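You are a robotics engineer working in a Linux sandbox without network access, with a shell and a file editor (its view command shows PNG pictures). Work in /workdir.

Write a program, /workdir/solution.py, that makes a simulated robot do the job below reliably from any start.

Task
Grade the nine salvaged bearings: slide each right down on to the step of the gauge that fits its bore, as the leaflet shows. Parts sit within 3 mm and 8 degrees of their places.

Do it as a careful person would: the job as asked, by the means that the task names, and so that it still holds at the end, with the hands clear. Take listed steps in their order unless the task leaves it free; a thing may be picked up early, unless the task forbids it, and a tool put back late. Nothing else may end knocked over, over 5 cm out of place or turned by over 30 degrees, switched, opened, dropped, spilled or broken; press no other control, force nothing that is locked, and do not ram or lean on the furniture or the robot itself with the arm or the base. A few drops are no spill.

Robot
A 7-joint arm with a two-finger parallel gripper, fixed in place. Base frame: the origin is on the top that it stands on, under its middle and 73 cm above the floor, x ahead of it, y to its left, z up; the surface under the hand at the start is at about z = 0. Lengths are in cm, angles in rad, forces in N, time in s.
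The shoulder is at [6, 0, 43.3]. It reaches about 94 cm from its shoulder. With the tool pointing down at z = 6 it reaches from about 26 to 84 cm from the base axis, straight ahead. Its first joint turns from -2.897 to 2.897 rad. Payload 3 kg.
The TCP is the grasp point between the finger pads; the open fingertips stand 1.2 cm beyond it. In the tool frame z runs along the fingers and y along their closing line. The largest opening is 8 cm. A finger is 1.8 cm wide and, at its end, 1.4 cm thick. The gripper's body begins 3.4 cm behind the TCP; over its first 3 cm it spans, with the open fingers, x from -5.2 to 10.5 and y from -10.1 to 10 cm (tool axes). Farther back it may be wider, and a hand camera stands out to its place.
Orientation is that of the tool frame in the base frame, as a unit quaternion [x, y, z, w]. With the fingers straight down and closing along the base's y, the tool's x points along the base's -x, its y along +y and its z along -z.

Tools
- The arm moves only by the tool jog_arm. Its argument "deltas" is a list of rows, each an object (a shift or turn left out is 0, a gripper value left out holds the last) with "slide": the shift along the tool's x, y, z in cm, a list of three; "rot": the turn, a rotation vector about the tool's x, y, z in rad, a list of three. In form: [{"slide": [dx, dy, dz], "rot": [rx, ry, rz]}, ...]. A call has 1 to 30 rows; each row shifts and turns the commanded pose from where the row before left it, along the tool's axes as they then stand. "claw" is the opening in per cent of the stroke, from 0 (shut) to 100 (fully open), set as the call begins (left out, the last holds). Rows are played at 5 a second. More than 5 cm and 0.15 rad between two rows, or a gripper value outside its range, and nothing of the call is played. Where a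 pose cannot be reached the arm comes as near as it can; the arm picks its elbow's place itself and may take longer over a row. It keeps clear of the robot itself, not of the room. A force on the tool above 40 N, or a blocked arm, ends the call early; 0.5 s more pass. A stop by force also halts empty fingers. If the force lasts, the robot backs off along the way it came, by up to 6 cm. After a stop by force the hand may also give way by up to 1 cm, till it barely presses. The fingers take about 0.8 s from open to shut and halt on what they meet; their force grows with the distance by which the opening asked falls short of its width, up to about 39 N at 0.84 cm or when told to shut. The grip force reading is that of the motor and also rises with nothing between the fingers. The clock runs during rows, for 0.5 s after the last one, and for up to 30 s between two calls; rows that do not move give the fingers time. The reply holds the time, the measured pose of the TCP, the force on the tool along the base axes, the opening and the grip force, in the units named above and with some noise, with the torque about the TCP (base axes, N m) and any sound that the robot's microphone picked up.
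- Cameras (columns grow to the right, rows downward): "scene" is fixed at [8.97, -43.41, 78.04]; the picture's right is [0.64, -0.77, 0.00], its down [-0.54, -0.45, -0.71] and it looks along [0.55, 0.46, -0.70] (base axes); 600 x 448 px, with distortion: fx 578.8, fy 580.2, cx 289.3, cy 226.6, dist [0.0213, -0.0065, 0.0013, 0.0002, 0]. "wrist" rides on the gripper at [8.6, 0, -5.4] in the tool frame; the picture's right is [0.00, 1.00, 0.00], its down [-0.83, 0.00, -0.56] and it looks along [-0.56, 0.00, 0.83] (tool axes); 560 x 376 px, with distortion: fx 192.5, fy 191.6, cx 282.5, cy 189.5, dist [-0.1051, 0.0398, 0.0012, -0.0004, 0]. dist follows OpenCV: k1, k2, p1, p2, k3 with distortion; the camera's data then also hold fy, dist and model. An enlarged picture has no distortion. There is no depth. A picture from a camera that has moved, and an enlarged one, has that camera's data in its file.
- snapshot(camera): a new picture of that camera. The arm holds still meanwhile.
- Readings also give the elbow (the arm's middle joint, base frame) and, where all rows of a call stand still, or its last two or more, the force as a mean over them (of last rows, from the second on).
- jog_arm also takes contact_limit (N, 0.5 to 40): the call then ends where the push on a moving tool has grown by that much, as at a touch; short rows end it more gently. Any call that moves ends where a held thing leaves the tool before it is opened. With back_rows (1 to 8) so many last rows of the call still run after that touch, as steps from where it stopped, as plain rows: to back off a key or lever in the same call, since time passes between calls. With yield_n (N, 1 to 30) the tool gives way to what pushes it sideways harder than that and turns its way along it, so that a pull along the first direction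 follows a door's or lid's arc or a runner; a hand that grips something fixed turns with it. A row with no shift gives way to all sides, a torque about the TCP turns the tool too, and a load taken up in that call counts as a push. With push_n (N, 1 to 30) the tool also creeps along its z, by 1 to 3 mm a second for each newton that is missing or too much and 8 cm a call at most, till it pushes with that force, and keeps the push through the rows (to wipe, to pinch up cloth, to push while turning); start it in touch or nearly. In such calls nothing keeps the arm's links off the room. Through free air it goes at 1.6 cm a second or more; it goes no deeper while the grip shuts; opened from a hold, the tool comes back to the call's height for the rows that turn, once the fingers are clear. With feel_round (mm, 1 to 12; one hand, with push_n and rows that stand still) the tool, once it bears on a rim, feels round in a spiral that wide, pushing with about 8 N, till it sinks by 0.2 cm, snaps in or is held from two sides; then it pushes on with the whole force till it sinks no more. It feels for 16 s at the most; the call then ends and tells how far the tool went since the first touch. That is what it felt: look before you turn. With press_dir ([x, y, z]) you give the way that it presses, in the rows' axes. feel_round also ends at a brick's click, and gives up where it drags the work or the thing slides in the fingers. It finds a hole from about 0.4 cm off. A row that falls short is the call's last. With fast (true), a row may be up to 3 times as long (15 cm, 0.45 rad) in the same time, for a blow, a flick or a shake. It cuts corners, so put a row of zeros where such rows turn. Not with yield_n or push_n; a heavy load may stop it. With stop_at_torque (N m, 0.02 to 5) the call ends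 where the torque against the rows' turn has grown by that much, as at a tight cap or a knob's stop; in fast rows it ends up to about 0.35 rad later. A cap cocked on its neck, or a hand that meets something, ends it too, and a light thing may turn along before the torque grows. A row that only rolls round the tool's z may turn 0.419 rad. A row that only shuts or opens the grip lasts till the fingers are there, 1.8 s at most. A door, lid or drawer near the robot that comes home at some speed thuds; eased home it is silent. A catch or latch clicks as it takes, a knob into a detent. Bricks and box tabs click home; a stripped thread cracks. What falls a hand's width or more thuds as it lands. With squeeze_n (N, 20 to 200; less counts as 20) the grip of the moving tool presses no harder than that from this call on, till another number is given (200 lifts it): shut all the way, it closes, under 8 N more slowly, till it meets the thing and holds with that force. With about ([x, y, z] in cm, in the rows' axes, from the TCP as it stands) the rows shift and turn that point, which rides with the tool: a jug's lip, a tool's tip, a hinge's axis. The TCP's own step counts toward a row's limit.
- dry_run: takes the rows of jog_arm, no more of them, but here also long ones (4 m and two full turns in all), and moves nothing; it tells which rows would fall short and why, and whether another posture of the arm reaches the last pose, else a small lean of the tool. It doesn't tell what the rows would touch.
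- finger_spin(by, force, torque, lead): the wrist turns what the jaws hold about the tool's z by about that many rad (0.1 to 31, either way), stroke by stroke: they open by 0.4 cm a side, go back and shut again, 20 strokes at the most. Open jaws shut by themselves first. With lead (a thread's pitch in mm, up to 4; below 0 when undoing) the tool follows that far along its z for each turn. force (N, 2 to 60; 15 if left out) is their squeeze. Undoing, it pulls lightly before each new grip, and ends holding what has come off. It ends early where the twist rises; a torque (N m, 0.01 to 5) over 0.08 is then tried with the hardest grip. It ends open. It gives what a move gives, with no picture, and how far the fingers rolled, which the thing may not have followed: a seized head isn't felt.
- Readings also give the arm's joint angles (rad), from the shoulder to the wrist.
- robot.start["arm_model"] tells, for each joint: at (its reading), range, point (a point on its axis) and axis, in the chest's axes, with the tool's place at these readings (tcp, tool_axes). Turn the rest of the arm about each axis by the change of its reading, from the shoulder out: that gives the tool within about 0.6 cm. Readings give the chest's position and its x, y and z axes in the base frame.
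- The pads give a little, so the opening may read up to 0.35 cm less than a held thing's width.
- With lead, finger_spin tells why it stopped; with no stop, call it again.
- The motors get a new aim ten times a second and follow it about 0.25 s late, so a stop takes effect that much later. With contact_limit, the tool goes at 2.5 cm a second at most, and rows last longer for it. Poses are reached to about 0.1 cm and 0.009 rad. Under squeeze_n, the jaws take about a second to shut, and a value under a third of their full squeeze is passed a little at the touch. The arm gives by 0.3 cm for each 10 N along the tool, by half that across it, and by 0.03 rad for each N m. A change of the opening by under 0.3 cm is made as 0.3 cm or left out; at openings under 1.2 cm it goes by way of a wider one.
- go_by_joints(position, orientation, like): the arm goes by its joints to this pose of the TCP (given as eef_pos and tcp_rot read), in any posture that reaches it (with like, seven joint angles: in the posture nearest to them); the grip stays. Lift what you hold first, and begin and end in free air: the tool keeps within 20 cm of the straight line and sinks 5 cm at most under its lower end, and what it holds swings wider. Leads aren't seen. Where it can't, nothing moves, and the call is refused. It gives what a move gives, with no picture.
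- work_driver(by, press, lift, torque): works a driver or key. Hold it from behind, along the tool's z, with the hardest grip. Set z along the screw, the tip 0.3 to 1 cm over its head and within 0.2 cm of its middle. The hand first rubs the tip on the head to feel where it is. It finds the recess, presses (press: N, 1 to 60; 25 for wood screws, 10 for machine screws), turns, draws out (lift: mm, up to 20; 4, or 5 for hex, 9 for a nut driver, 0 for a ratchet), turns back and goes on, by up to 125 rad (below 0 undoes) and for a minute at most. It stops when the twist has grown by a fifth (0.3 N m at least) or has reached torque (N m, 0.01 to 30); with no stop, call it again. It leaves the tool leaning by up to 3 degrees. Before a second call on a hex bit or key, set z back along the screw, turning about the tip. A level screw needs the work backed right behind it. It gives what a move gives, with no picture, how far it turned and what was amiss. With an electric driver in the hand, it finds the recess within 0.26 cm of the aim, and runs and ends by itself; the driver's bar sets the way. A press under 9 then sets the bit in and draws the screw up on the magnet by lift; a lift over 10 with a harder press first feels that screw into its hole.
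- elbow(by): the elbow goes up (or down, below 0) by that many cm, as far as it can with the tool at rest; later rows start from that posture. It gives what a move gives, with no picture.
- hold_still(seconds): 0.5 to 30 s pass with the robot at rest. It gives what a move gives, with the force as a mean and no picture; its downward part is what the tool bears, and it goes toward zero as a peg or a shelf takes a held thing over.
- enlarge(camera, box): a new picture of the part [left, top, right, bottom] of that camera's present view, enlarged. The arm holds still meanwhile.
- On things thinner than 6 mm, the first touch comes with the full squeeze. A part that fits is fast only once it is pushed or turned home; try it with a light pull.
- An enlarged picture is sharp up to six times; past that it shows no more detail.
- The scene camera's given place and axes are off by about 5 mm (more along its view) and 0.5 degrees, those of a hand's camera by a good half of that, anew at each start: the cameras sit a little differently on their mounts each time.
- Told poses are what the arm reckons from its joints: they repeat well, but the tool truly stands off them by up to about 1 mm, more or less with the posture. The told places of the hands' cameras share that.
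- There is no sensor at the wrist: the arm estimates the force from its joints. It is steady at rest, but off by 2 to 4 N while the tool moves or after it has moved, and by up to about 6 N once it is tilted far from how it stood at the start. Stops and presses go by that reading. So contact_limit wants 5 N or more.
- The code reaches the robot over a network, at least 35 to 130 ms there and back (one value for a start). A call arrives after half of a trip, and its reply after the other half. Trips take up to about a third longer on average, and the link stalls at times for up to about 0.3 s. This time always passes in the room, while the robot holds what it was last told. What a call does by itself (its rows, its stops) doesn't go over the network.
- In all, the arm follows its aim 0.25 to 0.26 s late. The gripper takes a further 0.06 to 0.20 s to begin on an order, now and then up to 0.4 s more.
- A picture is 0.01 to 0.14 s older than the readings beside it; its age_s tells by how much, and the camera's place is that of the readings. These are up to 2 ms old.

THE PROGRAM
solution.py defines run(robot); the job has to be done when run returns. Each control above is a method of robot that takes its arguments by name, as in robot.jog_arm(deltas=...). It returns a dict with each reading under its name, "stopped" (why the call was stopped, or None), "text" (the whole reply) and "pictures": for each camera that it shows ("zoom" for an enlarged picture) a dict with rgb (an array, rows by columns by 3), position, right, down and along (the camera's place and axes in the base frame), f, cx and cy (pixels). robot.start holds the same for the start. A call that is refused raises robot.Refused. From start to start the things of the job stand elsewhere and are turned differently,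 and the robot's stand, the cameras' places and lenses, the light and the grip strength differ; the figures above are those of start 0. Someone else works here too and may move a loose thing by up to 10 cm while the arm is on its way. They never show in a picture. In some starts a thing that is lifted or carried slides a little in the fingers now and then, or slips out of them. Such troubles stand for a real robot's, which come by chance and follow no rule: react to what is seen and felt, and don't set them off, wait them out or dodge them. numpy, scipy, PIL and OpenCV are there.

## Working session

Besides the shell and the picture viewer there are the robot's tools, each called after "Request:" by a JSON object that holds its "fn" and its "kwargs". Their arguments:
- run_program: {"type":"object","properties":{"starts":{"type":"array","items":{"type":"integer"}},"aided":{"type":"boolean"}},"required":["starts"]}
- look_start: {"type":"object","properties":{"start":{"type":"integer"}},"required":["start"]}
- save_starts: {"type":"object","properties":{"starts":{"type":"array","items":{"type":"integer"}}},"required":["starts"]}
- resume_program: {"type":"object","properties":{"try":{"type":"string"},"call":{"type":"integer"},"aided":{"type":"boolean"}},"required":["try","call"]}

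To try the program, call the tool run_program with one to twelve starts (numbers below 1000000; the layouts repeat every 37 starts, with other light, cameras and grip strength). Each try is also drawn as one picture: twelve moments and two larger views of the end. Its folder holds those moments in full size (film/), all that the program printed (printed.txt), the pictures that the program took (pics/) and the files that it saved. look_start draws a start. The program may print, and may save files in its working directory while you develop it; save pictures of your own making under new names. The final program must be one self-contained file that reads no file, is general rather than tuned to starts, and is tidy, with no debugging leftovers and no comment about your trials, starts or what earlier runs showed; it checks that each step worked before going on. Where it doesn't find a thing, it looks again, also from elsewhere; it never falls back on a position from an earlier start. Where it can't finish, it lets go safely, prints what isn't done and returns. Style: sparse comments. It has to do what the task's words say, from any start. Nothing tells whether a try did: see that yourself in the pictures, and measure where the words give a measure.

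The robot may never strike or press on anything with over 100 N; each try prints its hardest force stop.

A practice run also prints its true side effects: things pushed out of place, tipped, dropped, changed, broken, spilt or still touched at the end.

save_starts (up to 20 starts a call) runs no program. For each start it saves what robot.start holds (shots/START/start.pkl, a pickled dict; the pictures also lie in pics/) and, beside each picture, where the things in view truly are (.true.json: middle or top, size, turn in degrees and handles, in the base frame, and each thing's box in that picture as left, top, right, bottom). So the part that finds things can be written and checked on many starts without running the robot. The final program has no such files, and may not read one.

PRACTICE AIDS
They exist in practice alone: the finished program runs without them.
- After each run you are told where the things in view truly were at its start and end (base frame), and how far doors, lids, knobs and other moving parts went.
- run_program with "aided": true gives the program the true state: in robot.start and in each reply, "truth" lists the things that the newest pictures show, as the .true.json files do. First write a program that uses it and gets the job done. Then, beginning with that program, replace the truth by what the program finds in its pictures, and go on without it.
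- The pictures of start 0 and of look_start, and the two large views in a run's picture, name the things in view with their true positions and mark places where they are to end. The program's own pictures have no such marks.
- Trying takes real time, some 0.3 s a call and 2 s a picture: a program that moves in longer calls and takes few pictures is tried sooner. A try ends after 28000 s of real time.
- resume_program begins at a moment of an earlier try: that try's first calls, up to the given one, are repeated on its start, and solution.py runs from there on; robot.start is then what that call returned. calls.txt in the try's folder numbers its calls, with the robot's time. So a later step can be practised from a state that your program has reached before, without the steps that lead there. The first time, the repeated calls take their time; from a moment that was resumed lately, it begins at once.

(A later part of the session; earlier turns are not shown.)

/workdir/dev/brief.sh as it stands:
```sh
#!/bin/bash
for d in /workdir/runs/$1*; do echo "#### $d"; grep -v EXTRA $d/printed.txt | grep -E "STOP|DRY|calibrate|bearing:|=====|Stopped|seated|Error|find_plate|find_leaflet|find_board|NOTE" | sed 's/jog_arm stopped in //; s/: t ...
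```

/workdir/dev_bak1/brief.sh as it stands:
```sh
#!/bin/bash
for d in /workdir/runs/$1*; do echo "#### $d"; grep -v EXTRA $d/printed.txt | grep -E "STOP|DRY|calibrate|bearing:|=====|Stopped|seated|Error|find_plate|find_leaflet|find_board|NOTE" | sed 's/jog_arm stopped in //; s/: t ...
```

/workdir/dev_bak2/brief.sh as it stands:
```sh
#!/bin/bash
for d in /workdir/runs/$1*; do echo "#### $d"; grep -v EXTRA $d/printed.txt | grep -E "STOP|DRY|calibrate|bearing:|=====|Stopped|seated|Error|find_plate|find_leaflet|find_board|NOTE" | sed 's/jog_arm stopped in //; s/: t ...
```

View /workdir/runs/017_start17/film.png

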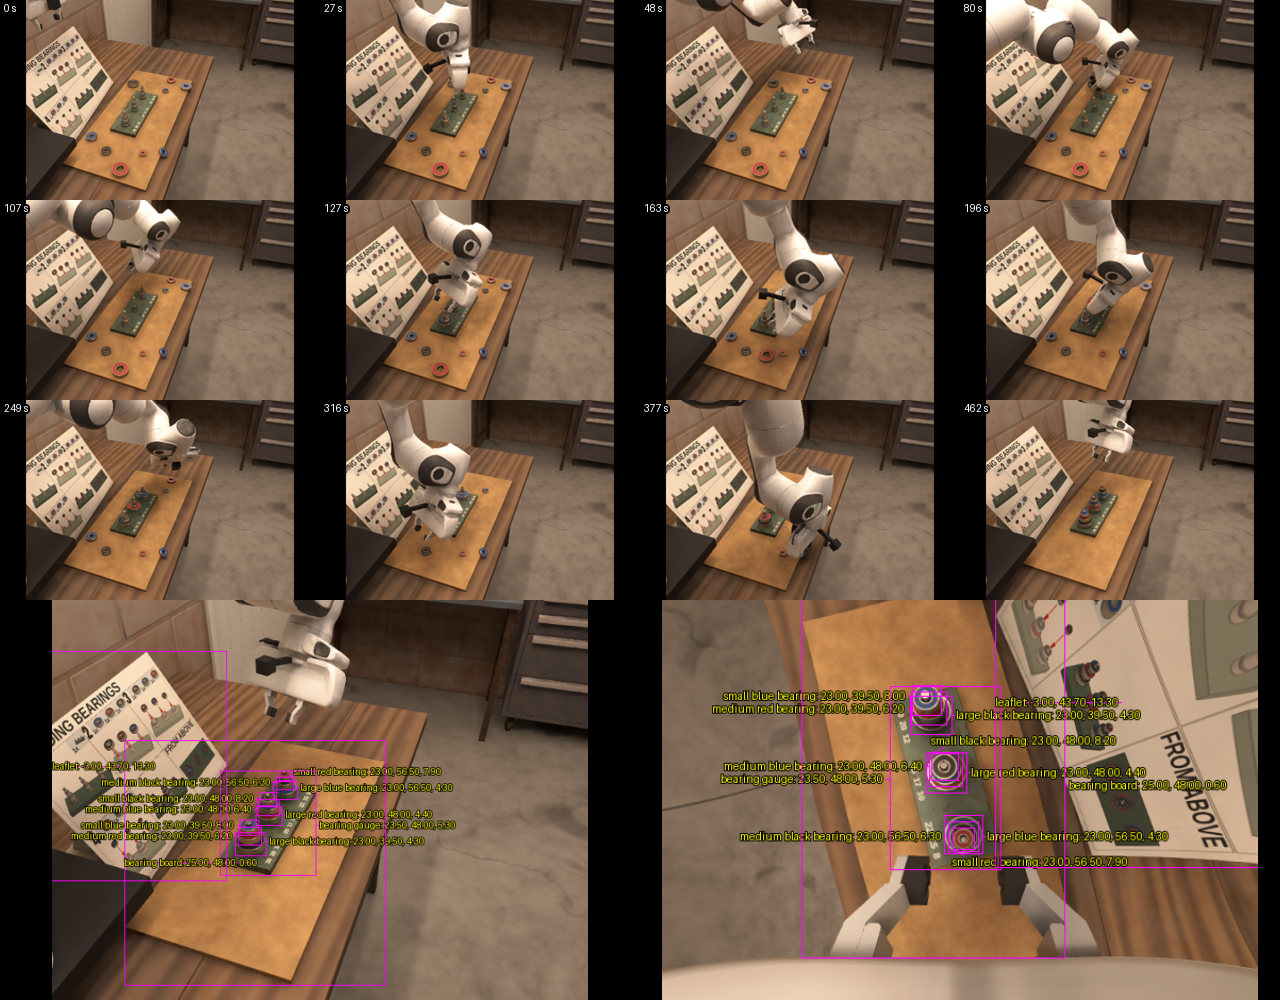

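Request:
{"fn": "run_program", "kwargs": {"starts": [28,30,31,32,33,34,35,36,40,53,54,46], "aided": true}}

```text
start 28: the program ran to its end; ended at 426 s after 221 calls; force stops 0; side effects: none; picture: runs/018_start28/film.png
truly, at the start (base frame, cm): large black bearing middle [82.0, 13.0, 1.9], turned 0.0 degrees; medium red bearing middle [89.8, 8.6, 1.8], turned 17.0 degrees; small blue bearing middle [47.2, -9.4, 1.7], turned 140.0 degrees; large red bearing middle [36.8, -0.4, 2.0], turned -10.0 degrees; medium blue bearing middle [39.4, 17.3, 1.8], turned -61.0 degrees; small black bearing middle [85.2, -1.7, 1.7], turned -89.0 degrees; large blue bearing middle [80.1, -8.9, 1.9], turned -125.0 degrees; medium black bearing middle [36.0, 11.2, 1.8], turned -105.0 degrees; small red bearing middle [47.6, 1.2, 1.6], turned 61.0 degrees; bearing gauge middle [63.0, 6.5, 5.3], turned 0.0 degrees; bearing board middle [63.0, 5.0, 0.6], turned 0.0 degrees; leaflet middle [55.2, 34.8, 13.3], turned -8.0 degrees
truly, at the end (base frame, cm): large black bearing middle [54.5, 7.0, 4.3], turned 75.0 degrees; medium red bearing middle [54.5, 7.0, 6.2], turned -151.0 degrees; small blue bearing middle [54.5, 7.0, 8.0], turned 155.0 degrees; large red bearing middle [63.0, 7.0, 4.4], turned 79.0 degrees; medium blue bearing middle [63.0, 7.0, 6.4], turned -76.0 degrees; small black bearing middle [63.0, 7.0, 8.2], turned 115.0 degrees; large blue bearing middle [71.5, 7.0, 4.3], turned -157.0 degrees; medium black bearing middle [71.5, 7.0, 6.3], turned -62.0 degrees; small red bearing middle [71.5, 7.0, 7.9], turned 73.0 degrees; bearing gauge middle [63.0, 6.5, 5.3], turned 0.0 degrees; bearing board middle [63.0, 5.0, 0.6], turned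 0.0 degrees; leaflet middle [55.2, 34.8, 13.3], turned -8.0 degrees

start 30: the program ran to its end; ended at 386 s after 213 calls; force stops 0; side effects: none; picture: runs/018_start30/film.png
truly, at the start (base frame, cm): large black bearing middle [52.2, 66.5, 1.9], turned 142.0 degrees; medium red bearing middle [59.1, 63.1, 1.8], turned -145.0 degrees; small blue bearing middle [31.1, 26.3, 1.7], turned -38.0 degrees; large red bearing middle [22.6, 29.7, 2.0], turned 45.0 degrees; medium blue bearing middle [16.7, 41.4, 1.8], turned -165.0 degrees; small black bearing middle [55.1, 57.3, 1.7], turned 107.0 degrees; large blue bearing middle [61.9, 49.4, 1.9], turned 161.0 degrees; medium black bearing middle [13.6, 30.3, 1.2], turned -15.0 degrees; small red bearing middle [27.4, 35.1, 1.6], turned 99.0 degrees
truly, at the end (base frame, cm): large black bearing middle [33.6, 43.5, 4.3], turned 6.0 degrees; medium red bearing middle [33.6, 43.5, 6.2], turned 49.0 degrees; small blue bearing middle [33.5, 43.5, 8.0], turned -23.0 degrees; large red bearing middle [39.6, 49.5, 4.4], turned 90.0 degrees; medium blue bearing middle [39.6, 49.5, 6.4], turned -91.0 degrees; small black bearing middle [39.6, 49.5, 8.2], turned -58.0 degrees; large blue bearing middle [45.6, 55.5, 4.3], turned 146.0 degrees; medium black bearing middle [45.6, 55.5, 6.3], turned -73.0 degrees; small red bearing middle [45.6, 55.5, 7.9], turned 144.0 degrees; bearing gauge middle [39.9, 49.1, 5.3], turned 45.0 degrees; bearing board middle [41.0, 48.1, 0.6], turned 45.0 degrees; leaflet middle [12.0, 60.4, 13.3], turned 53.0 degrees

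start 31: the program ran to its end; ended at 382 s after 211 calls; force stops 0; side effects: none; picture: runs/018_start31/film.png
truly, at the start (base frame, cm): large black bearing middle [77.7, 21.0, 1.9], turned -117.0 degrees; medium red bearing middle [84.5, 9.5, 1.8], turned 0.0 degrees; small blue bearing middle [37.9, -0.6, 1.7], turned 110.0 degrees; large red bearing middle [31.5, 3.0, 2.0], turned 94.0 degrees; medium blue bearing middle [33.2, 21.7, 1.8], turned -169.0 degrees; small black bearing middle [77.4, 6.4, 1.7], turned -42.0 degrees; large blue bearing middle [75.6, -2.5, 1.9], turned -94.0 degrees; medium black bearing middle [26.0, 17.0, 1.2], turned 135.0 degrees; small red bearing middle [35.4, 10.1, 1.6], turned 20.0 degrees; leaflet middle [58.5, 40.0, 13.3], turned 11.0 degrees
truly, at the end (base frame, cm): large black bearing middle [49.5, 12.0, 4.3], turned 154.0 degrees; medium red bearing middle [49.5, 12.0, 6.2], turned -165.0 degrees; small blue bearing middle [49.5, 12.0, 8.0], turned 125.0 degrees; large red bearing middle [58.0, 12.0, 4.4], turned 169.0 degrees; medium blue bearing middle [58.0, 12.0, 6.4], turned 176.0 degrees; small black bearing middle [58.0, 12.0, 8.2], turned 48.0 degrees; large blue bearing middle [66.5, 12.0, 4.3], turned -49.0 degrees; medium black bearing middle [66.5, 12.0, 6.3], turned 78.0 degrees; small red bearing middle [66.5, 12.0, 7.9], turned 36.0 degrees; bearing gauge middle [58.0, 11.5, 5.3], turned 0.0 degrees; bearing board middle [58.0, 10.0, 0.6], turned 0.0 degrees; leaflet middle [58.5, 40.0, 13.3], turned 11.0 degrees

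start 32: the program ran to its end; ended at 408 s after 218 calls; force stops 0; side effects: none; picture: runs/018_start32/film.png
truly, at the start (base frame, cm): large black bearing middle [79.6, 14.6, 1.9], turned -164.0 degrees; medium red bearing middle [85.3, 5.4, 1.8], turned 101.0 degrees; small blue bearing middle [35.0, -8.7, 1.7], turned -93.0 degrees; large red bearing middle [30.8, -2.2, 2.0], turned 4.0 degrees; medium blue bearing middle [42.0, 16.1, 1.8], turned -94.0 degrees; small black bearing middle [78.9, 3.3, 1.7], turned -117.0 degrees; large blue bearing middle [73.3, -4.7, 1.9], turned -99.0 degrees; medium black bearing middle [24.3, 19.8, 0.6], turned 101.0 degrees; small red bearing middle [37.1, 8.0, 1.6], turned -122.0 degrees; bearing gauge middle [58.0, 6.5, 5.3], turned 0.0 degrees; bearing board middle [58.0, 5.0, 0.6], turned 0.0 degrees
truly, at the end (base frame, cm): large black bearing middle [49.5, 7.0, 4.3], turned -44.0 degrees; medium red bearing middle [49.5, 7.0, 6.2], turned -64.0 degrees; small blue bearing middle [49.5, 7.0, 8.0], turned -63.0 degrees; large red bearing middle [58.0, 7.0, 4.4], turned 94.0 degrees; medium blue bearing middle [58.0, 7.0, 6.4], turned -154.0 degrees; small black bearing middle [58.0, 7.0, 8.2], turned -27.0 degrees; large blue bearing middle [66.5, 7.0, 4.3], turned -69.0 degrees; medium black bearing middle [66.5, 6.9, 6.3], turned 147.0 degrees; small red bearing middle [66.5, 7.0, 7.9], turned -122.0 degrees; bearing gauge middle [58.0, 6.5, 5.3], turned 0.0 degrees; bearing board middle [58.0, 5.0, 0.6], turned 0.0 degrees; leaflet middle [45.1, 33.4, 13.3], turned 1.0 degrees

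start 33: the program ran to its end; ended at 405 s after 209 calls; force stops 0; side effects: none; picture: runs/018_start33/film.png
truly, at the start (base frame, cm): large black bearing middle [76.8, 17.8, 1.9], turned -167.0 degrees; medium red bearing middle [87.9, 4.1, 1.8], turned -133.0 degrees; small blue bearing middle [36.7, -7.5, 1.7], turned -77.0 degrees; large red bearing middle [30.1, 2.3, 2.0], turned 143.0 degrees; medium blue bearing middle [39.4, 9.9, 1.8], turned 134.0 degrees; small black bearing middle [76.0, 4.0, 1.7], turned 0.0 degrees; large blue bearing middle [82.9, -6.3, 1.9], turned 59.0 degrees; medium black bearing middle [26.8, 13.1, 1.4], turned 108.0 degrees; small red bearing middle [40.5, 4.5, 1.6], turned 0.0 degrees; leaflet middle [55.9, 34.4, 13.3], turned 1.0 degrees; bearing gauge middle [58.0, 6.5, 5.3], turned 0.0 degrees; bearing board middle [58.0, 5.0, 0.6], turned 0.0 degrees
truly, at the end (base frame, cm): large black bearing middle [49.5, 7.0, 4.3], turned -62.0 degrees; medium red bearing middle [49.5, 7.0, 6.2], turned 66.0 degrees; small blue bearing middle [49.5, 7.0, 8.0], turned -47.0 degrees; large red bearing middle [58.0, 7.0, 4.4], turned -126.0 degrees; medium blue bearing middle [58.0, 7.0, 6.4], turned 74.0 degrees; small black bearing middle [58.0, 7.0, 8.2], turned 75.0 degrees; large blue bearing middle [66.5, 7.0, 4.3], turned -1.0 degrees; medium black bearing middle [66.5, 7.0, 6.3], turned 36.0 degrees; small red bearing middle [66.5, 7.0, 7.9], turned 105.0 degrees; bearing gauge middle [58.0, 6.5, 5.3], turned 0.0 degrees; bearing board middle [58.0, 5.0, 0.6], turned 0.0 degrees; leaflet middle [55.9, 34.4, 13.3], turned 1.0 degrees

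start 34: the program ran to its end; ended at 374 s after 206 calls; force stops 0; side effects: none; picture: runs/018_start34/film.png
truly, at the start (base frame, cm): large black bearing middle [79.6, 14.0, 1.9], turned -79.0 degrees; medium red bearing middle [86.9, 4.3, 0.6], turned 36.0 degrees; small blue bearing middle [34.6, -9.0, 1.7], turned -144.0 degrees; large red bearing middle [27.0, 5.0, 2.0], turned 0.0 degrees; medium blue bearing middle [37.2, 18.3, 1.8], turned -174.0 degrees; small black bearing middle [70.0, 6.9, 1.7], turned -149.0 degrees; large blue bearing middle [79.6, -4.2, 1.9], turned 10.0 degrees; medium black bearing middle [30.7, 13.2, 1.8], turned -157.0 degrees; small red bearing middle [33.2, 2.5, 1.6], turned -16.0 degrees; leaflet middle [50.9, 35.9, 13.3], turned -4.0 degrees; bearing gauge middle [53.0, 6.5, 5.3], turned 0.0 degrees; bearing board middle [53.0, 5.0, 0.6], turned 0.0 degrees
truly, at the end (base frame, cm): large black bearing middle [44.5, 7.0, 4.3], turned -169.0 degrees; medium red bearing middle [44.5, 7.0, 6.2], turned -129.0 degrees; small blue bearing middle [44.5, 7.0, 8.0], turned -114.0 degrees; large red bearing middle [53.0, 7.0, 4.4], turned 75.0 degrees; medium blue bearing middle [53.0, 7.0, 6.4], turned 141.0 degrees; small black bearing middle [53.0, 7.0, 8.2], turned -134.0 degrees; large blue bearing middle [61.5, 7.0, 4.3], turned -80.0 degrees; medium black bearing middle [61.5, 7.0, 6.3], turned -173.0 degrees; small red bearing middle [61.5, 7.0, 7.9], turned -3.0 degrees; bearing gauge middle [53.0, 6.5, 5.3], turned 0.0 degrees; bearing board middle [53.0, 5.0, 0.6], turned 0.0 degrees; leaflet middle [50.9, 35.9, 13.3], turned -4.0 degrees

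start 35: the program ran to its end; ended at 389 s after 210 calls; force stops 0; side effects: none; picture: runs/018_start35/film.png
truly, at the start (base frame, cm): large black bearing middle [64.3, 41.5, 1.9], turned 128.0 degrees; medium red bearing middle [74.2, 38.5, 1.4], turned -15.0 degrees; small blue bearing middle [47.8, -4.8, 1.7], turned -29.0 degrees; large red bearing middle [34.0, -5.4, 2.0], turned -18.0 degrees; medium blue bearing middle [35.0, 6.0, 1.8], turned -135.0 degrees; small black bearing middle [64.1, 31.3, 1.7], turned 46.0 degrees; large blue bearing middle [73.3, 22.0, 1.9], turned 173.0 degrees; medium black bearing middle [27.6, 7.3, 1.8], turned -93.0 degrees; small red bearing middle [41.1, 5.0, 1.6], turned -102.0 degrees; bearing gauge middle [50.6, 17.3, 5.3], turned 45.0 degrees; bearing board middle [51.6, 16.3, 0.6], turned 45.0 degrees; leaflet middle [32.9, 41.2, 13.3], turned 55.0 degrees
truly, at the end (base frame, cm): large black bearing middle [44.2, 11.7, 4.3], turned 143.0 degrees; medium red bearing middle [44.2, 11.7, 6.2], turned 153.0 degrees; small blue bearing middle [44.2, 11.7, 8.0], turned -15.0 degrees; large red bearing middle [50.2, 17.7, 4.4], turned -48.0 degrees; medium blue bearing middle [50.2, 17.7, 6.4], turned -120.0 degrees; small black bearing middle [50.2, 17.7, 8.2], turned 31.0 degrees; large blue bearing middle [56.2, 23.7, 4.3], turned -97.0 degrees; medium black bearing middle [56.2, 23.7, 6.3], turned -75.0 degrees; small red bearing middle [56.2, 23.7, 7.9], turned 63.0 degrees; bearing gauge middle [50.5, 17.3, 5.3], turned 45.0 degrees; bearing board middle [51.6, 16.3, 0.6], turned 45.0 degrees; leaflet middle [32.9, 41.2, 13.3], turned 55.0 degrees

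start 36: the program ran to its end; ended at 732 s after 329 calls; force stops 0; side effects: none; picture: runs/018_start36/film.png
truly, at the start (base frame, cm): large black bearing middle [72.4, 11.6, 1.9], turned -167.0 degrees; medium red bearing middle [86.9, -0.7, 0.6], turned -93.0 degrees; small blue bearing middle [32.5, -13.2, 1.7], turned 133.0 degrees; large red bearing middle [28.8, -5.4, 2.0], turned -101.0 degrees; medium blue bearing middle [34.3, 7.0, 1.8], turned -125.0 degrees; small black bearing middle [72.3, -3.3, 1.7], turned -134.0 degrees; large blue bearing middle [79.3, -11.3, 1.9], turned -94.0 degrees; medium black bearing middle [25.0, 4.0, 1.8], turned 84.0 degrees; small red bearing middle [35.0, -2.2, 1.6], turned 175.0 degrees
truly, at the end (base frame, cm): large black bearing middle [44.5, 2.0, 4.3], turned 168.0 degrees; medium red bearing middle [44.5, 2.0, 6.2], turned 88.0 degrees; small blue bearing middle [44.5, 2.0, 8.0], turned 163.0 degrees; large red bearing middle [53.0, 2.0, 4.4], turned -176.0 degrees; medium blue bearing middle [53.0, 2.0, 6.4], turned -140.0 degrees; small black bearing middle [57.8, 0.1, 3.3], turned 16.0 degrees; large blue bearing middle [61.4, 2.0, 4.3], turned 21.0 degrees; medium black bearing middle [61.5, 2.0, 6.3], turned 68.0 degrees; small red bearing middle [61.5, 2.0, 7.9], turned -170.0 degrees; bearing gauge middle [53.0, 1.5, 5.3], turned 0.0 degrees; bearing board middle [53.0, 0.0, 0.6], turned 0.0 degrees; leaflet middle [47.3, 30.3, 13.3], turned -1.0 degrees

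start 40: the program ran to its end; ended at 496 s after 265 calls; force stops 0; side effects: none; picture: runs/018_start40/film.png
truly, at the start (base frame, cm): large black bearing middle [43.3, 63.0, 1.9], turned -87.0 degrees; medium red bearing middle [54.4, 61.5, 1.8], turned 174.0 degrees; small blue bearing middle [22.5, 20.8, 1.7], turned -98.0 degrees; large red bearing middle [15.6, 22.6, 2.0], turned 45.0 degrees; medium blue bearing middle [18.0, 33.9, 1.8], turned 54.0 degrees; small black bearing middle [47.6, 50.2, 1.7], turned 137.0 degrees; large blue bearing middle [57.1, 44.9, 1.9], turned 112.0 degrees; medium black bearing middle [6.8, 24.4, 1.5], turned -19.0 degrees; small red bearing middle [21.9, 28.3, 1.6], turned 45.0 degrees; bearing gauge middle [32.9, 42.1, 5.3], turned 45.0 degrees; bearing board middle [33.9, 41.0, 0.6], turned 45.0 degrees
truly, at the end (base frame, cm): large black bearing middle [26.5, 36.4, 4.3], turned 100.0 degrees; medium red bearing middle [26.5, 36.4, 6.2], turned 4.0 degrees; small blue bearing middle [26.5, 36.4, 8.0], turned -83.0 degrees; large red bearing middle [32.5, 42.4, 4.4], turned 30.0 degrees; medium blue bearing middle [32.5, 42.4, 6.4], turned 49.0 degrees; small black bearing middle [32.5, 42.4, 8.2], turned 137.0 degrees; large blue bearing middle [38.5, 48.4, 4.3], turned 81.0 degrees; medium black bearing middle [38.5, 48.4, 6.3], turned -28.0 degrees; small red bearing middle [38.5, 48.5, 7.9], turned 58.0 degrees; bearing gauge middle [32.8, 42.1, 5.3], turned 45.0 degrees; bearing board middle [33.9, 41.0, 0.6], turned 45.0 degrees; leaflet middle [12.6, 62.5, 13.3], turned 55.0 degrees

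start 53: the program ran to its end; ended at 413 s after 230 calls; force stops 0; side effects: none; picture: runs/018_start53/film.png
truly, at the start (base frame, cm): large black bearing middle [61.8, -40.7, 1.9], turned 55.0 degrees; medium red bearing middle [62.9, -49.5, 1.8], turned -45.0 degrees; small blue bearing middle [26.9, -23.1, 1.7], turned -65.0 degrees; large red bearing middle [28.8, -12.9, 2.0], turned -46.0 degrees; medium blue bearing middle [37.8, -6.6, 1.8], turned 33.0 degrees; small black bearing middle [52.5, -44.6, 1.7], turned 136.0 degrees; large blue bearing middle [50.6, -54.1, 1.9], turned 109.0 degrees; medium black bearing middle [26.1, -1.0, 0.6], turned 121.0 degrees; small red bearing middle [31.3, -20.6, 1.6], turned 66.0 degrees; bearing gauge middle [45.6, -29.3, 5.3], turned -45.0 degrees; bearing board middle [44.5, -30.4, 0.6], turned -45.0 degrees; leaflet middle [62.7, -4.9, 13.3], turned -52.0 degrees
truly, at the end (base frame, cm): large black bearing middle [39.9, -23.0, 4.3], turned -5.0 degrees; medium red bearing middle [40.0, -22.9, 6.2], turned -135.0 degrees; small blue bearing middle [39.9, -23.0, 8.0], turned -64.0 degrees; large red bearing middle [46.0, -29.0, 4.4], turned 30.0 degrees; medium blue bearing middle [46.0, -29.0, 6.4], turned 33.0 degrees; small black bearing middle [46.0, -29.0, 8.2], turned 168.0 degrees; large blue bearing middle [51.9, -35.0, 4.3], turned 49.0 degrees; medium black bearing middle [52.0, -35.0, 6.3], turned 91.0 degrees; small red bearing middle [52.0, -35.0, 7.9], turned 96.0 degrees; bearing gauge middle [45.6, -29.3, 5.3], turned -45.0 degrees; bearing board middle [44.5, -30.4, 0.6], turned -45.0 degrees; leaflet middle [62.7, -4.9, 13.3], turned -52.0 degrees

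start 54: the program ran to its end; ended at 375 s after 209 calls; force stops 0; side effects: none; picture: runs/018_start54/film.png
truly, at the start (base frame, cm): large black bearing middle [14.5, 65.9, 1.9], turned 23.0 degrees; medium red bearing middle [30.1, 74.6, 1.8], turned 177.0 degrees; small blue bearing middle [40.1, 32.5, 1.4], turned 164.0 degrees; large red bearing middle [29.8, 20.9, 2.0], turned -115.0 degrees; medium blue bearing middle [13.9, 30.3, 1.8], turned -94.0 degrees; small black bearing middle [30.1, 66.0, 1.7], turned -69.0 degrees; large blue bearing middle [38.0, 71.5, 1.9], turned -13.0 degrees; medium black bearing middle [21.9, 26.3, 1.8], turned -24.0 degrees; small red bearing middle [33.8, 29.6, 1.6], turned 21.0 degrees; leaflet middle [-3.0, 43.7, 13.3], turned 96.0 degrees; bearing gauge middle [23.5, 48.0, 5.3], turned 90.0 degrees; bearing board middle [25.0, 48.0, 0.6], turned 90.0 degrees
truly, at the end (base frame, cm): large black bearing middle [23.0, 39.5, 4.3], turned 53.0 degrees; medium red bearing middle [23.0, 39.5, 6.2], turned -63.0 degrees; small blue bearing middle [23.0, 39.5, 8.0], turned 62.0 degrees; large red bearing middle [23.0, 48.0, 4.4], turned -145.0 degrees; medium blue bearing middle [23.0, 48.0, 6.4], turned -66.0 degrees; small black bearing middle [23.0, 48.0, 8.2], turned 6.0 degrees; large blue bearing middle [23.0, 56.5, 4.3], turned 81.0 degrees; medium black bearing middle [23.0, 56.5, 6.3], turned -8.0 degrees; small red bearing middle [23.0, 56.5, 7.9], turned 51.0 degrees; bearing gauge middle [23.5, 48.0, 5.3], turned 90.0 degrees; bearing board middle [25.0, 48.0, 0.6], turned 90.0 degrees; leaflet middle [-3.0, 43.7, 13.3], turned 96.0 degrees

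start 46: the program ran to its end; ended at 377 s after 217 calls; force stops 0; side effects: none; picture: runs/018_start46/film.png
truly, at the start (base frame, cm): large black bearing middle [53.3, -46.1, 1.9], turned 70.0 degrees; medium red bearing middle [49.1, -55.1, 1.8], turned 160.0 degrees; small blue bearing middle [13.4, -29.8, 1.7], turned -146.0 degrees; large red bearing middle [9.6, -21.4, 2.0], turned -176.0 degrees; medium blue bearing middle [24.5, -19.4, 1.8], turned -98.0 degrees; small black bearing middle [40.4, -51.8, 1.7], turned 95.0 degrees; large blue bearing middle [38.0, -63.8, 1.9], turned 116.0 degrees; medium black bearing middle [16.5, -11.6, 1.8], turned -9.0 degrees; small red bearing middle [19.0, -23.5, 1.6], turned -79.0 degrees; leaflet middle [52.3, -15.7, 13.3], turned -39.0 degrees; bearing gauge middle [31.5, -36.4, 5.3], turned -45.0 degrees; bearing board middle [30.4, -37.5, 0.6], turned -45.0 degrees
truly, at the end (base frame, cm): large black bearing middle [25.8, -30.1, 4.3], turned 42.0 degrees; medium red bearing middle [25.8, -30.0, 6.2], turned 84.0 degrees; small blue bearing middle [25.8, -30.0, 8.0], turned -101.0 degrees; large red bearing middle [31.8, -36.0, 4.4], turned 155.0 degrees; medium blue bearing middle [31.8, -36.0, 6.4], turned -113.0 degrees; small black bearing middle [31.8, -36.1, 8.2], turned 92.0 degrees; large blue bearing middle [37.9, -42.1, 4.3], turned -139.0 degrees; medium black bearing middle [37.8, -42.1, 6.3], turned -37.0 degrees; small red bearing middle [37.8, -42.1, 7.9], turned 13.0 degrees; bearing gauge middle [31.5, -36.4, 5.3], turned -45.0 degrees; bearing board middle [30.4, -37.5, 0.6], turned -45.0 degrees; leaflet middle [52.3, -15.7, 13.3], turned -39.0 degrees
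```

```bash
cd /workdir/dev; ./brief.sh 018 | grep -v "True \[" | grep -vE "find_plate|find_board|find_leaflet|calibrate" | cut -c1-150; grep -v "^ *$" ../runs/018_start36/printed.txt | awk '/small blue True/{f=1} f' | cut -c1-170 | head -90
```

```text
#### /workdir/runs/018_start28
large black bearing: the fingers did not close on it
All nine bearings are seated.
#### /workdir/runs/018_start30
All nine bearings are seated.
#### /workdir/runs/018_start31
All nine bearings are seated.
#### /workdir/runs/018_start32
All nine bearings are seated.
#### /workdir/runs/018_start33
All nine bearings are seated.
#### /workdir/runs/018_start34
All nine bearings are seated.
#### /workdir/runs/018_start35
All nine bearings are seated.
#### /workdir/runs/018_start36
    STOP row 4: the held thing left the tool; the commanded pose is now the measured one [72.38, 11.56, 10.59] [-0.6, -2.1, -1.5] 0.55
large black bearing: it slipped out of the fingers
large blue bearing: the fingers did not close on it
    STOP row 5: the held thing left the tool; the commanded pose is now the measured one [58.43, 1.97, 15.5] [0.5, -3.2, -0.1] 0.0
small black bearing: it slipped out of the fingers
    STOP row 5 [57.56, 0.02, 5.51] [0.1, -1.5, 1.9] 4.09
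small black bearing: the fingers touched something
small black bearing: no clear way for the arm
    STOP row 4 [57.44, -0.02, 5.6] [-0.6, 0.2, 2.4] 4.09
small black bearing: the fingers touched something
    STOP row 5 [57.54, 0.04, 5.48] [0.1, -3.6, 1.5] 4.09
small black bearing: the fingers touched something
    STOP row 5 [57.52, 0.09, 5.49] [2.2, -2.2, 2.2] 4.09
small black bearing: the fingers touched something
  [1016 117.1] grade: ======== small black False [57.8, 0.1, 3.3]
    STOP row 6 [57.72, 0.09, 4.5] [-0.5, -0.5, 2.4] 4.08
small black bearing: the fingers touched something
    STOP row 6 [57.67, 0.09, 4.46] [1.0, -2.8, 2.5] 4.08
small black bearing: the fingers touched something
small black bearing: the fingers touched something
    STOP row 6 [57.72, 0.03, 4.48] [-2.3, -1.9, 2.0] 4.08
small black bearing: the fingers touched something
small black bearing: the fingers touched something
small black bearing: the fingers touched something
  [1322 104.0] grade: ======== small black False [57.8, 0.1, 3.3]
Not seated: small black
#### /workdir/runs/018_start40
    STOP row 5: the held thing left the tool; the commanded pose is now the measured one [43.27, 62.97, 10.65] [-0.2, -1.9, -0.5] 3.48
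large black bearing: it slipped out of the fingers
    STOP row 22 [32.47, 42.4, 5.17] [-2.3, -1.3, 3.4] 5.16
medium black bearing: it has to be laid flat first
    STOP row 15: the held thing left the tool; the commanded pose is now the measured on [41.66, 53.8, 13.79] [-2.0, -0.5, -0.4] 0.0
small red bearing: it slipped out of the fingers
All nine bearings are seated.
#### /workdir/runs/018_start46
    STOP row 6 [53.37, -46.19, 3.69] [0.1, -0.5, 4.8] 6.59
large black bearing: the fingers touched something
All nine bearings are seated.
#### /workdir/runs/018_start53
    STOP row 1: the held thing left the tool; the commanded pose is now the measured one [28.78, -12.9, 4.66] [-0.5, 1.0, -1.1] 2.34
large red bearing: it slipped out of the fingers
    STOP row 5: the held thing left the tool; the commanded pose is now the measured one [52.63, -44.57, 10.73] [1.8, 0.4, 0.8] 0.0
small black bearing: it slipped out of the fingers
All nine bearings are seated.
#### /workdir/runs/018_start54
    STOP row 18 [22.97, 39.39, 9.13] [-1.5, 0.4, 1.1] 3.1
All nine bearings are seated.
  [ 759 5.2] grade: ======== small blue True [44.5, 2.0, 8.0]
  [ 767 1.8] go: cost 0.7 opt [ 0. 25.  0.] at [72.23 -3.43 10.65] q [ 0.04  1.1  -0.14  1.14  0.11  1.34 -0.1 ] plan-q [ 0.09  0.01 -0.14 -0.    0.13  0.   -0.06]
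  [ 769 0.4] find_rings: #53 doubt
        small black 0.97 c [72.24 -3.32  1.67] tilt 0.4 ERR [-0.06 -0.02 -0.03]/0
  [ 782 0.6] find_rings: #54 doubt
        small black 0.88 c [72.3  -3.24  9.42] tilt 0.2 ERR [0.   0.06 0.02]/0
  [ 782 0.6] measure_held: top [-0.36  0.05  0.61] pitch 25.1 roll 0.3 w 2.88
    STOP jog_arm stopped in row 5: the held thing left the tool; the commanded pose is now the measured one [58.43, 1.97, 15.5] [0.5, -3.2, -0.1] 0.0
    EXTRA {'stopped in row 5': 'the held thing left the tool; the commanded pose is now the measured one'}
small black bearing: it slipped out of the fingers
  [ 789 0.4] go: cost 0.5 opt [ 0. 35.  3.] at [64.18  1.96 19.61] q [ 0.15  0.79 -0.16  1.49  0.11  1.49 -0.04] plan-q [ 0.13  0.01 -0.16  0.    0.1   0.   -0.06]
  [ 794 1.8] find_rings: #55 doubt
        small black 0.90 c [57.76  0.04  3.35] tilt 1.4 ERR [-0.04 -0.06  0.05]/180
  [ 816 11.0] go: cost 3.4 opt [15. 15.  0.] at [57.44  0.   12.27] q [ 0.16  0.57 -0.14  2.12  0.04  0.7  -0.26] plan-q [ 0.13  0.   -0.12  0.    0.12 -0.   -0.08]
  [ 821 2.4] find_rings: #56 doubt
        small black 0.94 c [57.71  0.09  3.3 ] tilt 0.1 ERR [-0.09 -0.01 -0.  ]/180
    STOP jog_arm stopped in row 5: the force on the tool changed by as much as was asked; the commanded pos [57.56, 0.02, 5.51] [0.1, -1.5, 1.9] 4.09
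    EXTRA {'stopped in row 5': "the force on the tool changed by as much as was asked; the commanded pose now lies on the row's line, as far along as the tool got"}
small black bearing: the fingers touched something
  [ 832 0.3] go: cost 0.6 opt [ 0. 35.  3.] at [63.38  0.04 19.54] q [ 0.13  0.76 -0.16  1.54  0.1   1.46 -0.07] plan-q [ 0.13 -0.   -0.16  0.01  0.1  -0.01 -0.07]
  [ 836 1.8] find_rings: #57 doubt
        small black 0.90 c [57.73  0.05  3.27] tilt 3.0 ERR [-0.07 -0.05 -0.03]/180
small black bearing: no clear way for the arm
  [ 902 0.3] go: cost 0.4 opt [ 0. 35.  3.] at [63.5   0.02 19.6 ] q [ 0.13  0.77 -0.16  1.52  0.1   1.47 -0.07] plan-q [ 0.13  0.01 -0.16 -0.    0.1   0.   -0.07]
  [ 906 1.9] find_rings: #58 doubt
        small black 0.91 c [57.74  0.04  3.3 ] tilt 2.0 ERR [-0.06 -0.06  0.  ]/180
  [ 924 11.4] go: cost 3.4 opt [15. 15.  0.] at [57.47 -0.09 12.28] q [ 0.16  0.58 -0.14  2.12  0.02  0.71 -0.25] plan-q [ 0.13  0.   -0.12 -0.    0.1   0.   -0.07]
  [ 928 2.1] find_rings: #59 doubt
        small black 0.94 c [57.68  0.08  3.33] tilt 0.5 ERR [-0.12 -0.02  0.03]/180
    STOP jog_arm stopped in row 4: the force on the tool changed by as much as was asked; the commanded pos [57.44, -0.02, 5.6] [-0.6, 0.2, 2.4] 4.09
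    EXTRA {'stopped in row 4': "the force on the tool changed by as much as was asked; the commanded pose now lies on the row's line, as far along as the tool got"}
small black bearing: the fingers touched something
  [ 939 0.3] go: cost 0.6 opt [ 0. 35.  3.] at [63.36  0.13 19.64] q [ 0.12  0.76 -0.15  1.53  0.09  1.47 -0.05] plan-q [ 0.12  0.   -0.15  0.    0.09  0.   -0.05]
  [ 942 2.0] find_rings: #60 doubt
        small black 0.90 c [57.72  0.03  3.29] tilt 0.6 ERR [-0.08 -0.07 -0.01]/180
  [ 963 11.9] go: cost 3.4 opt [15. 15.  0.] at [57.52  0.02 12.21] q [ 0.15  0.58 -0.13  2.12  0.01  0.71 -0.24] plan-q [ 0.12  0.01 -0.11 -0.    0.1   0.   -0.06]
  [ 966 2.1] find_rings: #61 doubt
        small black 0.94 c [57.69  0.08  3.36] tilt 0.6 ERR [-0.11 -0.02  0.06]/180
    STOP jog_arm stopped in row 5: the force on the tool changed by as much as was asked; the commanded pos [57.54, 0.04, 5.48] [0.1, -3.6, 1.5] 4.09
    EXTRA {'stopped in row 5': "the force on the tool changed by as much as was asked; the commanded pose now lies on the row's line, as far along as the tool got"}
small black bearing: the fingers touched something
  [ 979 0.4] go: cost 0.6 opt [ 0. 35.  3.] at [63.42  0.09 19.51] q [ 0.12  0.76 -0.14  1.53  0.09  1.46 -0.05] plan-q [ 0.11  0.   -0.14  0.01  0.09 -0.   -0.05]
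  [ 982 2.0] find_rings: #62 doubt
        small black 0.91 c [57.73  0.03  3.31] tilt 0.9 ERR [-0.07 -0.07  0.01]/180
  [1002 11.2] go: cost 3.4 opt [15. 15.  0.] at [57.48 -0.05 12.22] q [ 0.14  0.58 -0.12  2.12  0.01  0.71 -0.23] plan-q [ 0.11  0.   -0.1  -0.    0.09  0.   -0.05]
  [1005 2.1] find_rings: #63 doubt
        small black 0.95 c [57.69  0.08  3.32] tilt 0.5 ERR [-0.11 -0.02  0.02]/180
    STOP jog_arm stopped in row 5: the force on the tool changed by as much as was asked; the commanded pos [57.52, 0.09, 5.49] [2.2, -2.2, 2.2] 4.09
    EXTRA {'stopped in row 5': "the force on the tool changed by as much as was asked; the commanded pose now lies on the row's line, as far along as the tool got"}
small black bearing: the fingers touched something
  [1016 117.1] grade: ======== small black False [57.8, 0.1, 3.3]
  [1023 2.9] go: cost 1.2 opt [-15.  25.   0.] at [34.86 -2.09 10.62] q [ 0.06  0.33 -0.12  2.72  0.24  0.54 -0.03] plan-q [ 0.18  0.   -0.15 -0.    0.12  0.01 -0.08]
  [1025 0.4] find_rings: #64 doubt
        small red 0.96 c [34.91 -2.16  1.62] tilt 0.3 ERR [-0.09  0.04  0.02]/0
  [1040 0.6] find_rings: #65 doubt
        small red 0.90 c [34.91 -2.13  9.52] tilt 0.5 ERR [-0.09  0.07  0.02]/0
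  [1040 0.6] measure_held: top [-0.33  0.05  0.61] pitch 24.6 roll 0.4 w 2.28
  [1048 0.7] go: cost 0.3 opt [0. 0.] at [67.    2.04 12.68] q [ 0.1   0.86 -0.1   1.53  0.1   1.18 -0.03] plan-q [ 0.08 -0.   -0.1   0.01  0.08 -0.   -0.05]
  [1049 0.2] locate_post: #66 post 2 shift [-0.   -0.05  0.02] score 0.88
  [1054 0.7] find_rings: #67 doubt
        small red 0.90 c [61.37  1.91 10.2 ] tilt 0.2 ERR [-0.03  0.01 -0.  ]/0
  [1054 0.8] measure_held: top [-0.34  0.05  0.62] pitch 24.8 roll 0.4 w 2.28
  [1073 1.0] find_rings: #68 doubt
        small red 0.85 c [61.43  2.    7.92] tilt 0.2 ERR [-0.07  0.    0.02]/0
  [1073 6.7] grade: ======== small red True [61.5, 2.0, 7.9]
  [1076 0.4] go: cost 0.5 opt [ 0. 35.  3.] at [63.49  0.01 19.61] q [ 0.09  0.76 -0.11  1.53  0.07  1.46 -0.04] plan-q [ 0.09  0.   -0.11  0.    0.07 -0.   -0.04]
  [1079 1.8] find_rings: #69 doubt
        small black 0.90 c [57.73  0.05  3.29] tilt 1.1 ERR [-0.07 -0.05 -0.01]/180
  [1101 13.0] go: cost 4.5 opt [15.  0.  0.] at [57.7  -0.01 11.98] q [ 0.04  0.53 -0.04  2.29  0.06  0.32 -0.31] plan-q [ 0.04  0.   -0.04 -0.    0.06  0.   -0.05]
  [1105 2.2] find_rings: #70 doubt
        small black 0.95 c [57.69  0.1   3.29] tilt 0.3 ERR [-0.11 -0.   -0.01]/180
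    STOP jog_arm stopped in row 6: the force on the tool changed by as much as was asked; the commanded pos [57.72, 0.09, 4.5] [-0.5, -0.5, 2.4] 4.08
    EXTRA {'stopped in row 6': "the force on the tool changed by as much as was asked; the commanded pose now lies on the row's line, as far along as the tool got"}
small black bearing: the fingers touched something
  [1118 0.3] go: cost 0.6 opt [ 0. 35.  3.] at [63.4   0.15 19.54] q [ 0.09  0.76 -0.11  1.53  0.07  1.47 -0.04] plan-q [ 0.08  0.   -0.11  0.    0.07  0.   -0.05]
  [1120 1.6] find_rings: #71 doubt
        small black 0.91 c [57.76  0.03  3.32] tilt 1.5 ERR [-0.04 -0.07  0.02]/180
  [1142 12.8] go: cost 4.4 opt [15.  0.  0.] at [57.79  0.07 12.12] q [ 0.05  0.52 -0.04  2.29  0.04  0.33 -0.29] plan-q [ 0.05 -0.   -0.04 -0.    0.04  0.01 -0.03]
  [1146 2.2] find_rings: #72 doubt
        small black 0.95 c [57.69  0.08  3.3 ] tilt 0.3 ERR [-0.11 -0.02  0.  ]/180
    STOP jog_arm stopped in row 6: the force on the tool changed by as much as was asked; the commanded pos [57.67, 0.09, 4.46] [1.0, -2.8, 2.5] 4.08
    EXTRA {'stopped in row 6': "the force on the tool changed by as much as was asked; the commanded pose now lies on the row's line, as far along as the tool got"}
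small black bearing: the fingers touched something
  [1158 0.4] go: cost 0.6 opt [ 0. 35.  3.] at [63.46  0.04 19.6 ] q [ 0.08  0.76 -0.1   1.52  0.07  1.47 -0.04] plan-q [ 0.08  0.   -0.1  -0.    0.06  0.01 -0.04]
  [1161 1.9] find_rings: #73 doubt
        small black 0.90 c [57.76  0.05  3.34] tilt 2.4 ERR [-0.04 -0.05  0.04]/180
  [1181 12.6] go: cost 4.4 opt [15.  0.  0.] at [57.71  0.02 12.14] q [ 0.04  0.52 -0.04  2.29  0.04  0.33 -0.29] plan-q [ 0.04 -0.   -0.04 -0.    0.04  0.01 -0.03]
  [1185 2.5] find_rings: #74 doubt
        small black 0.94 c [57.68  0.08  3.28] tilt 0.2 ERR [-0.12 -0.02 -0.02]/180
small black bearing: the fingers touched something
```

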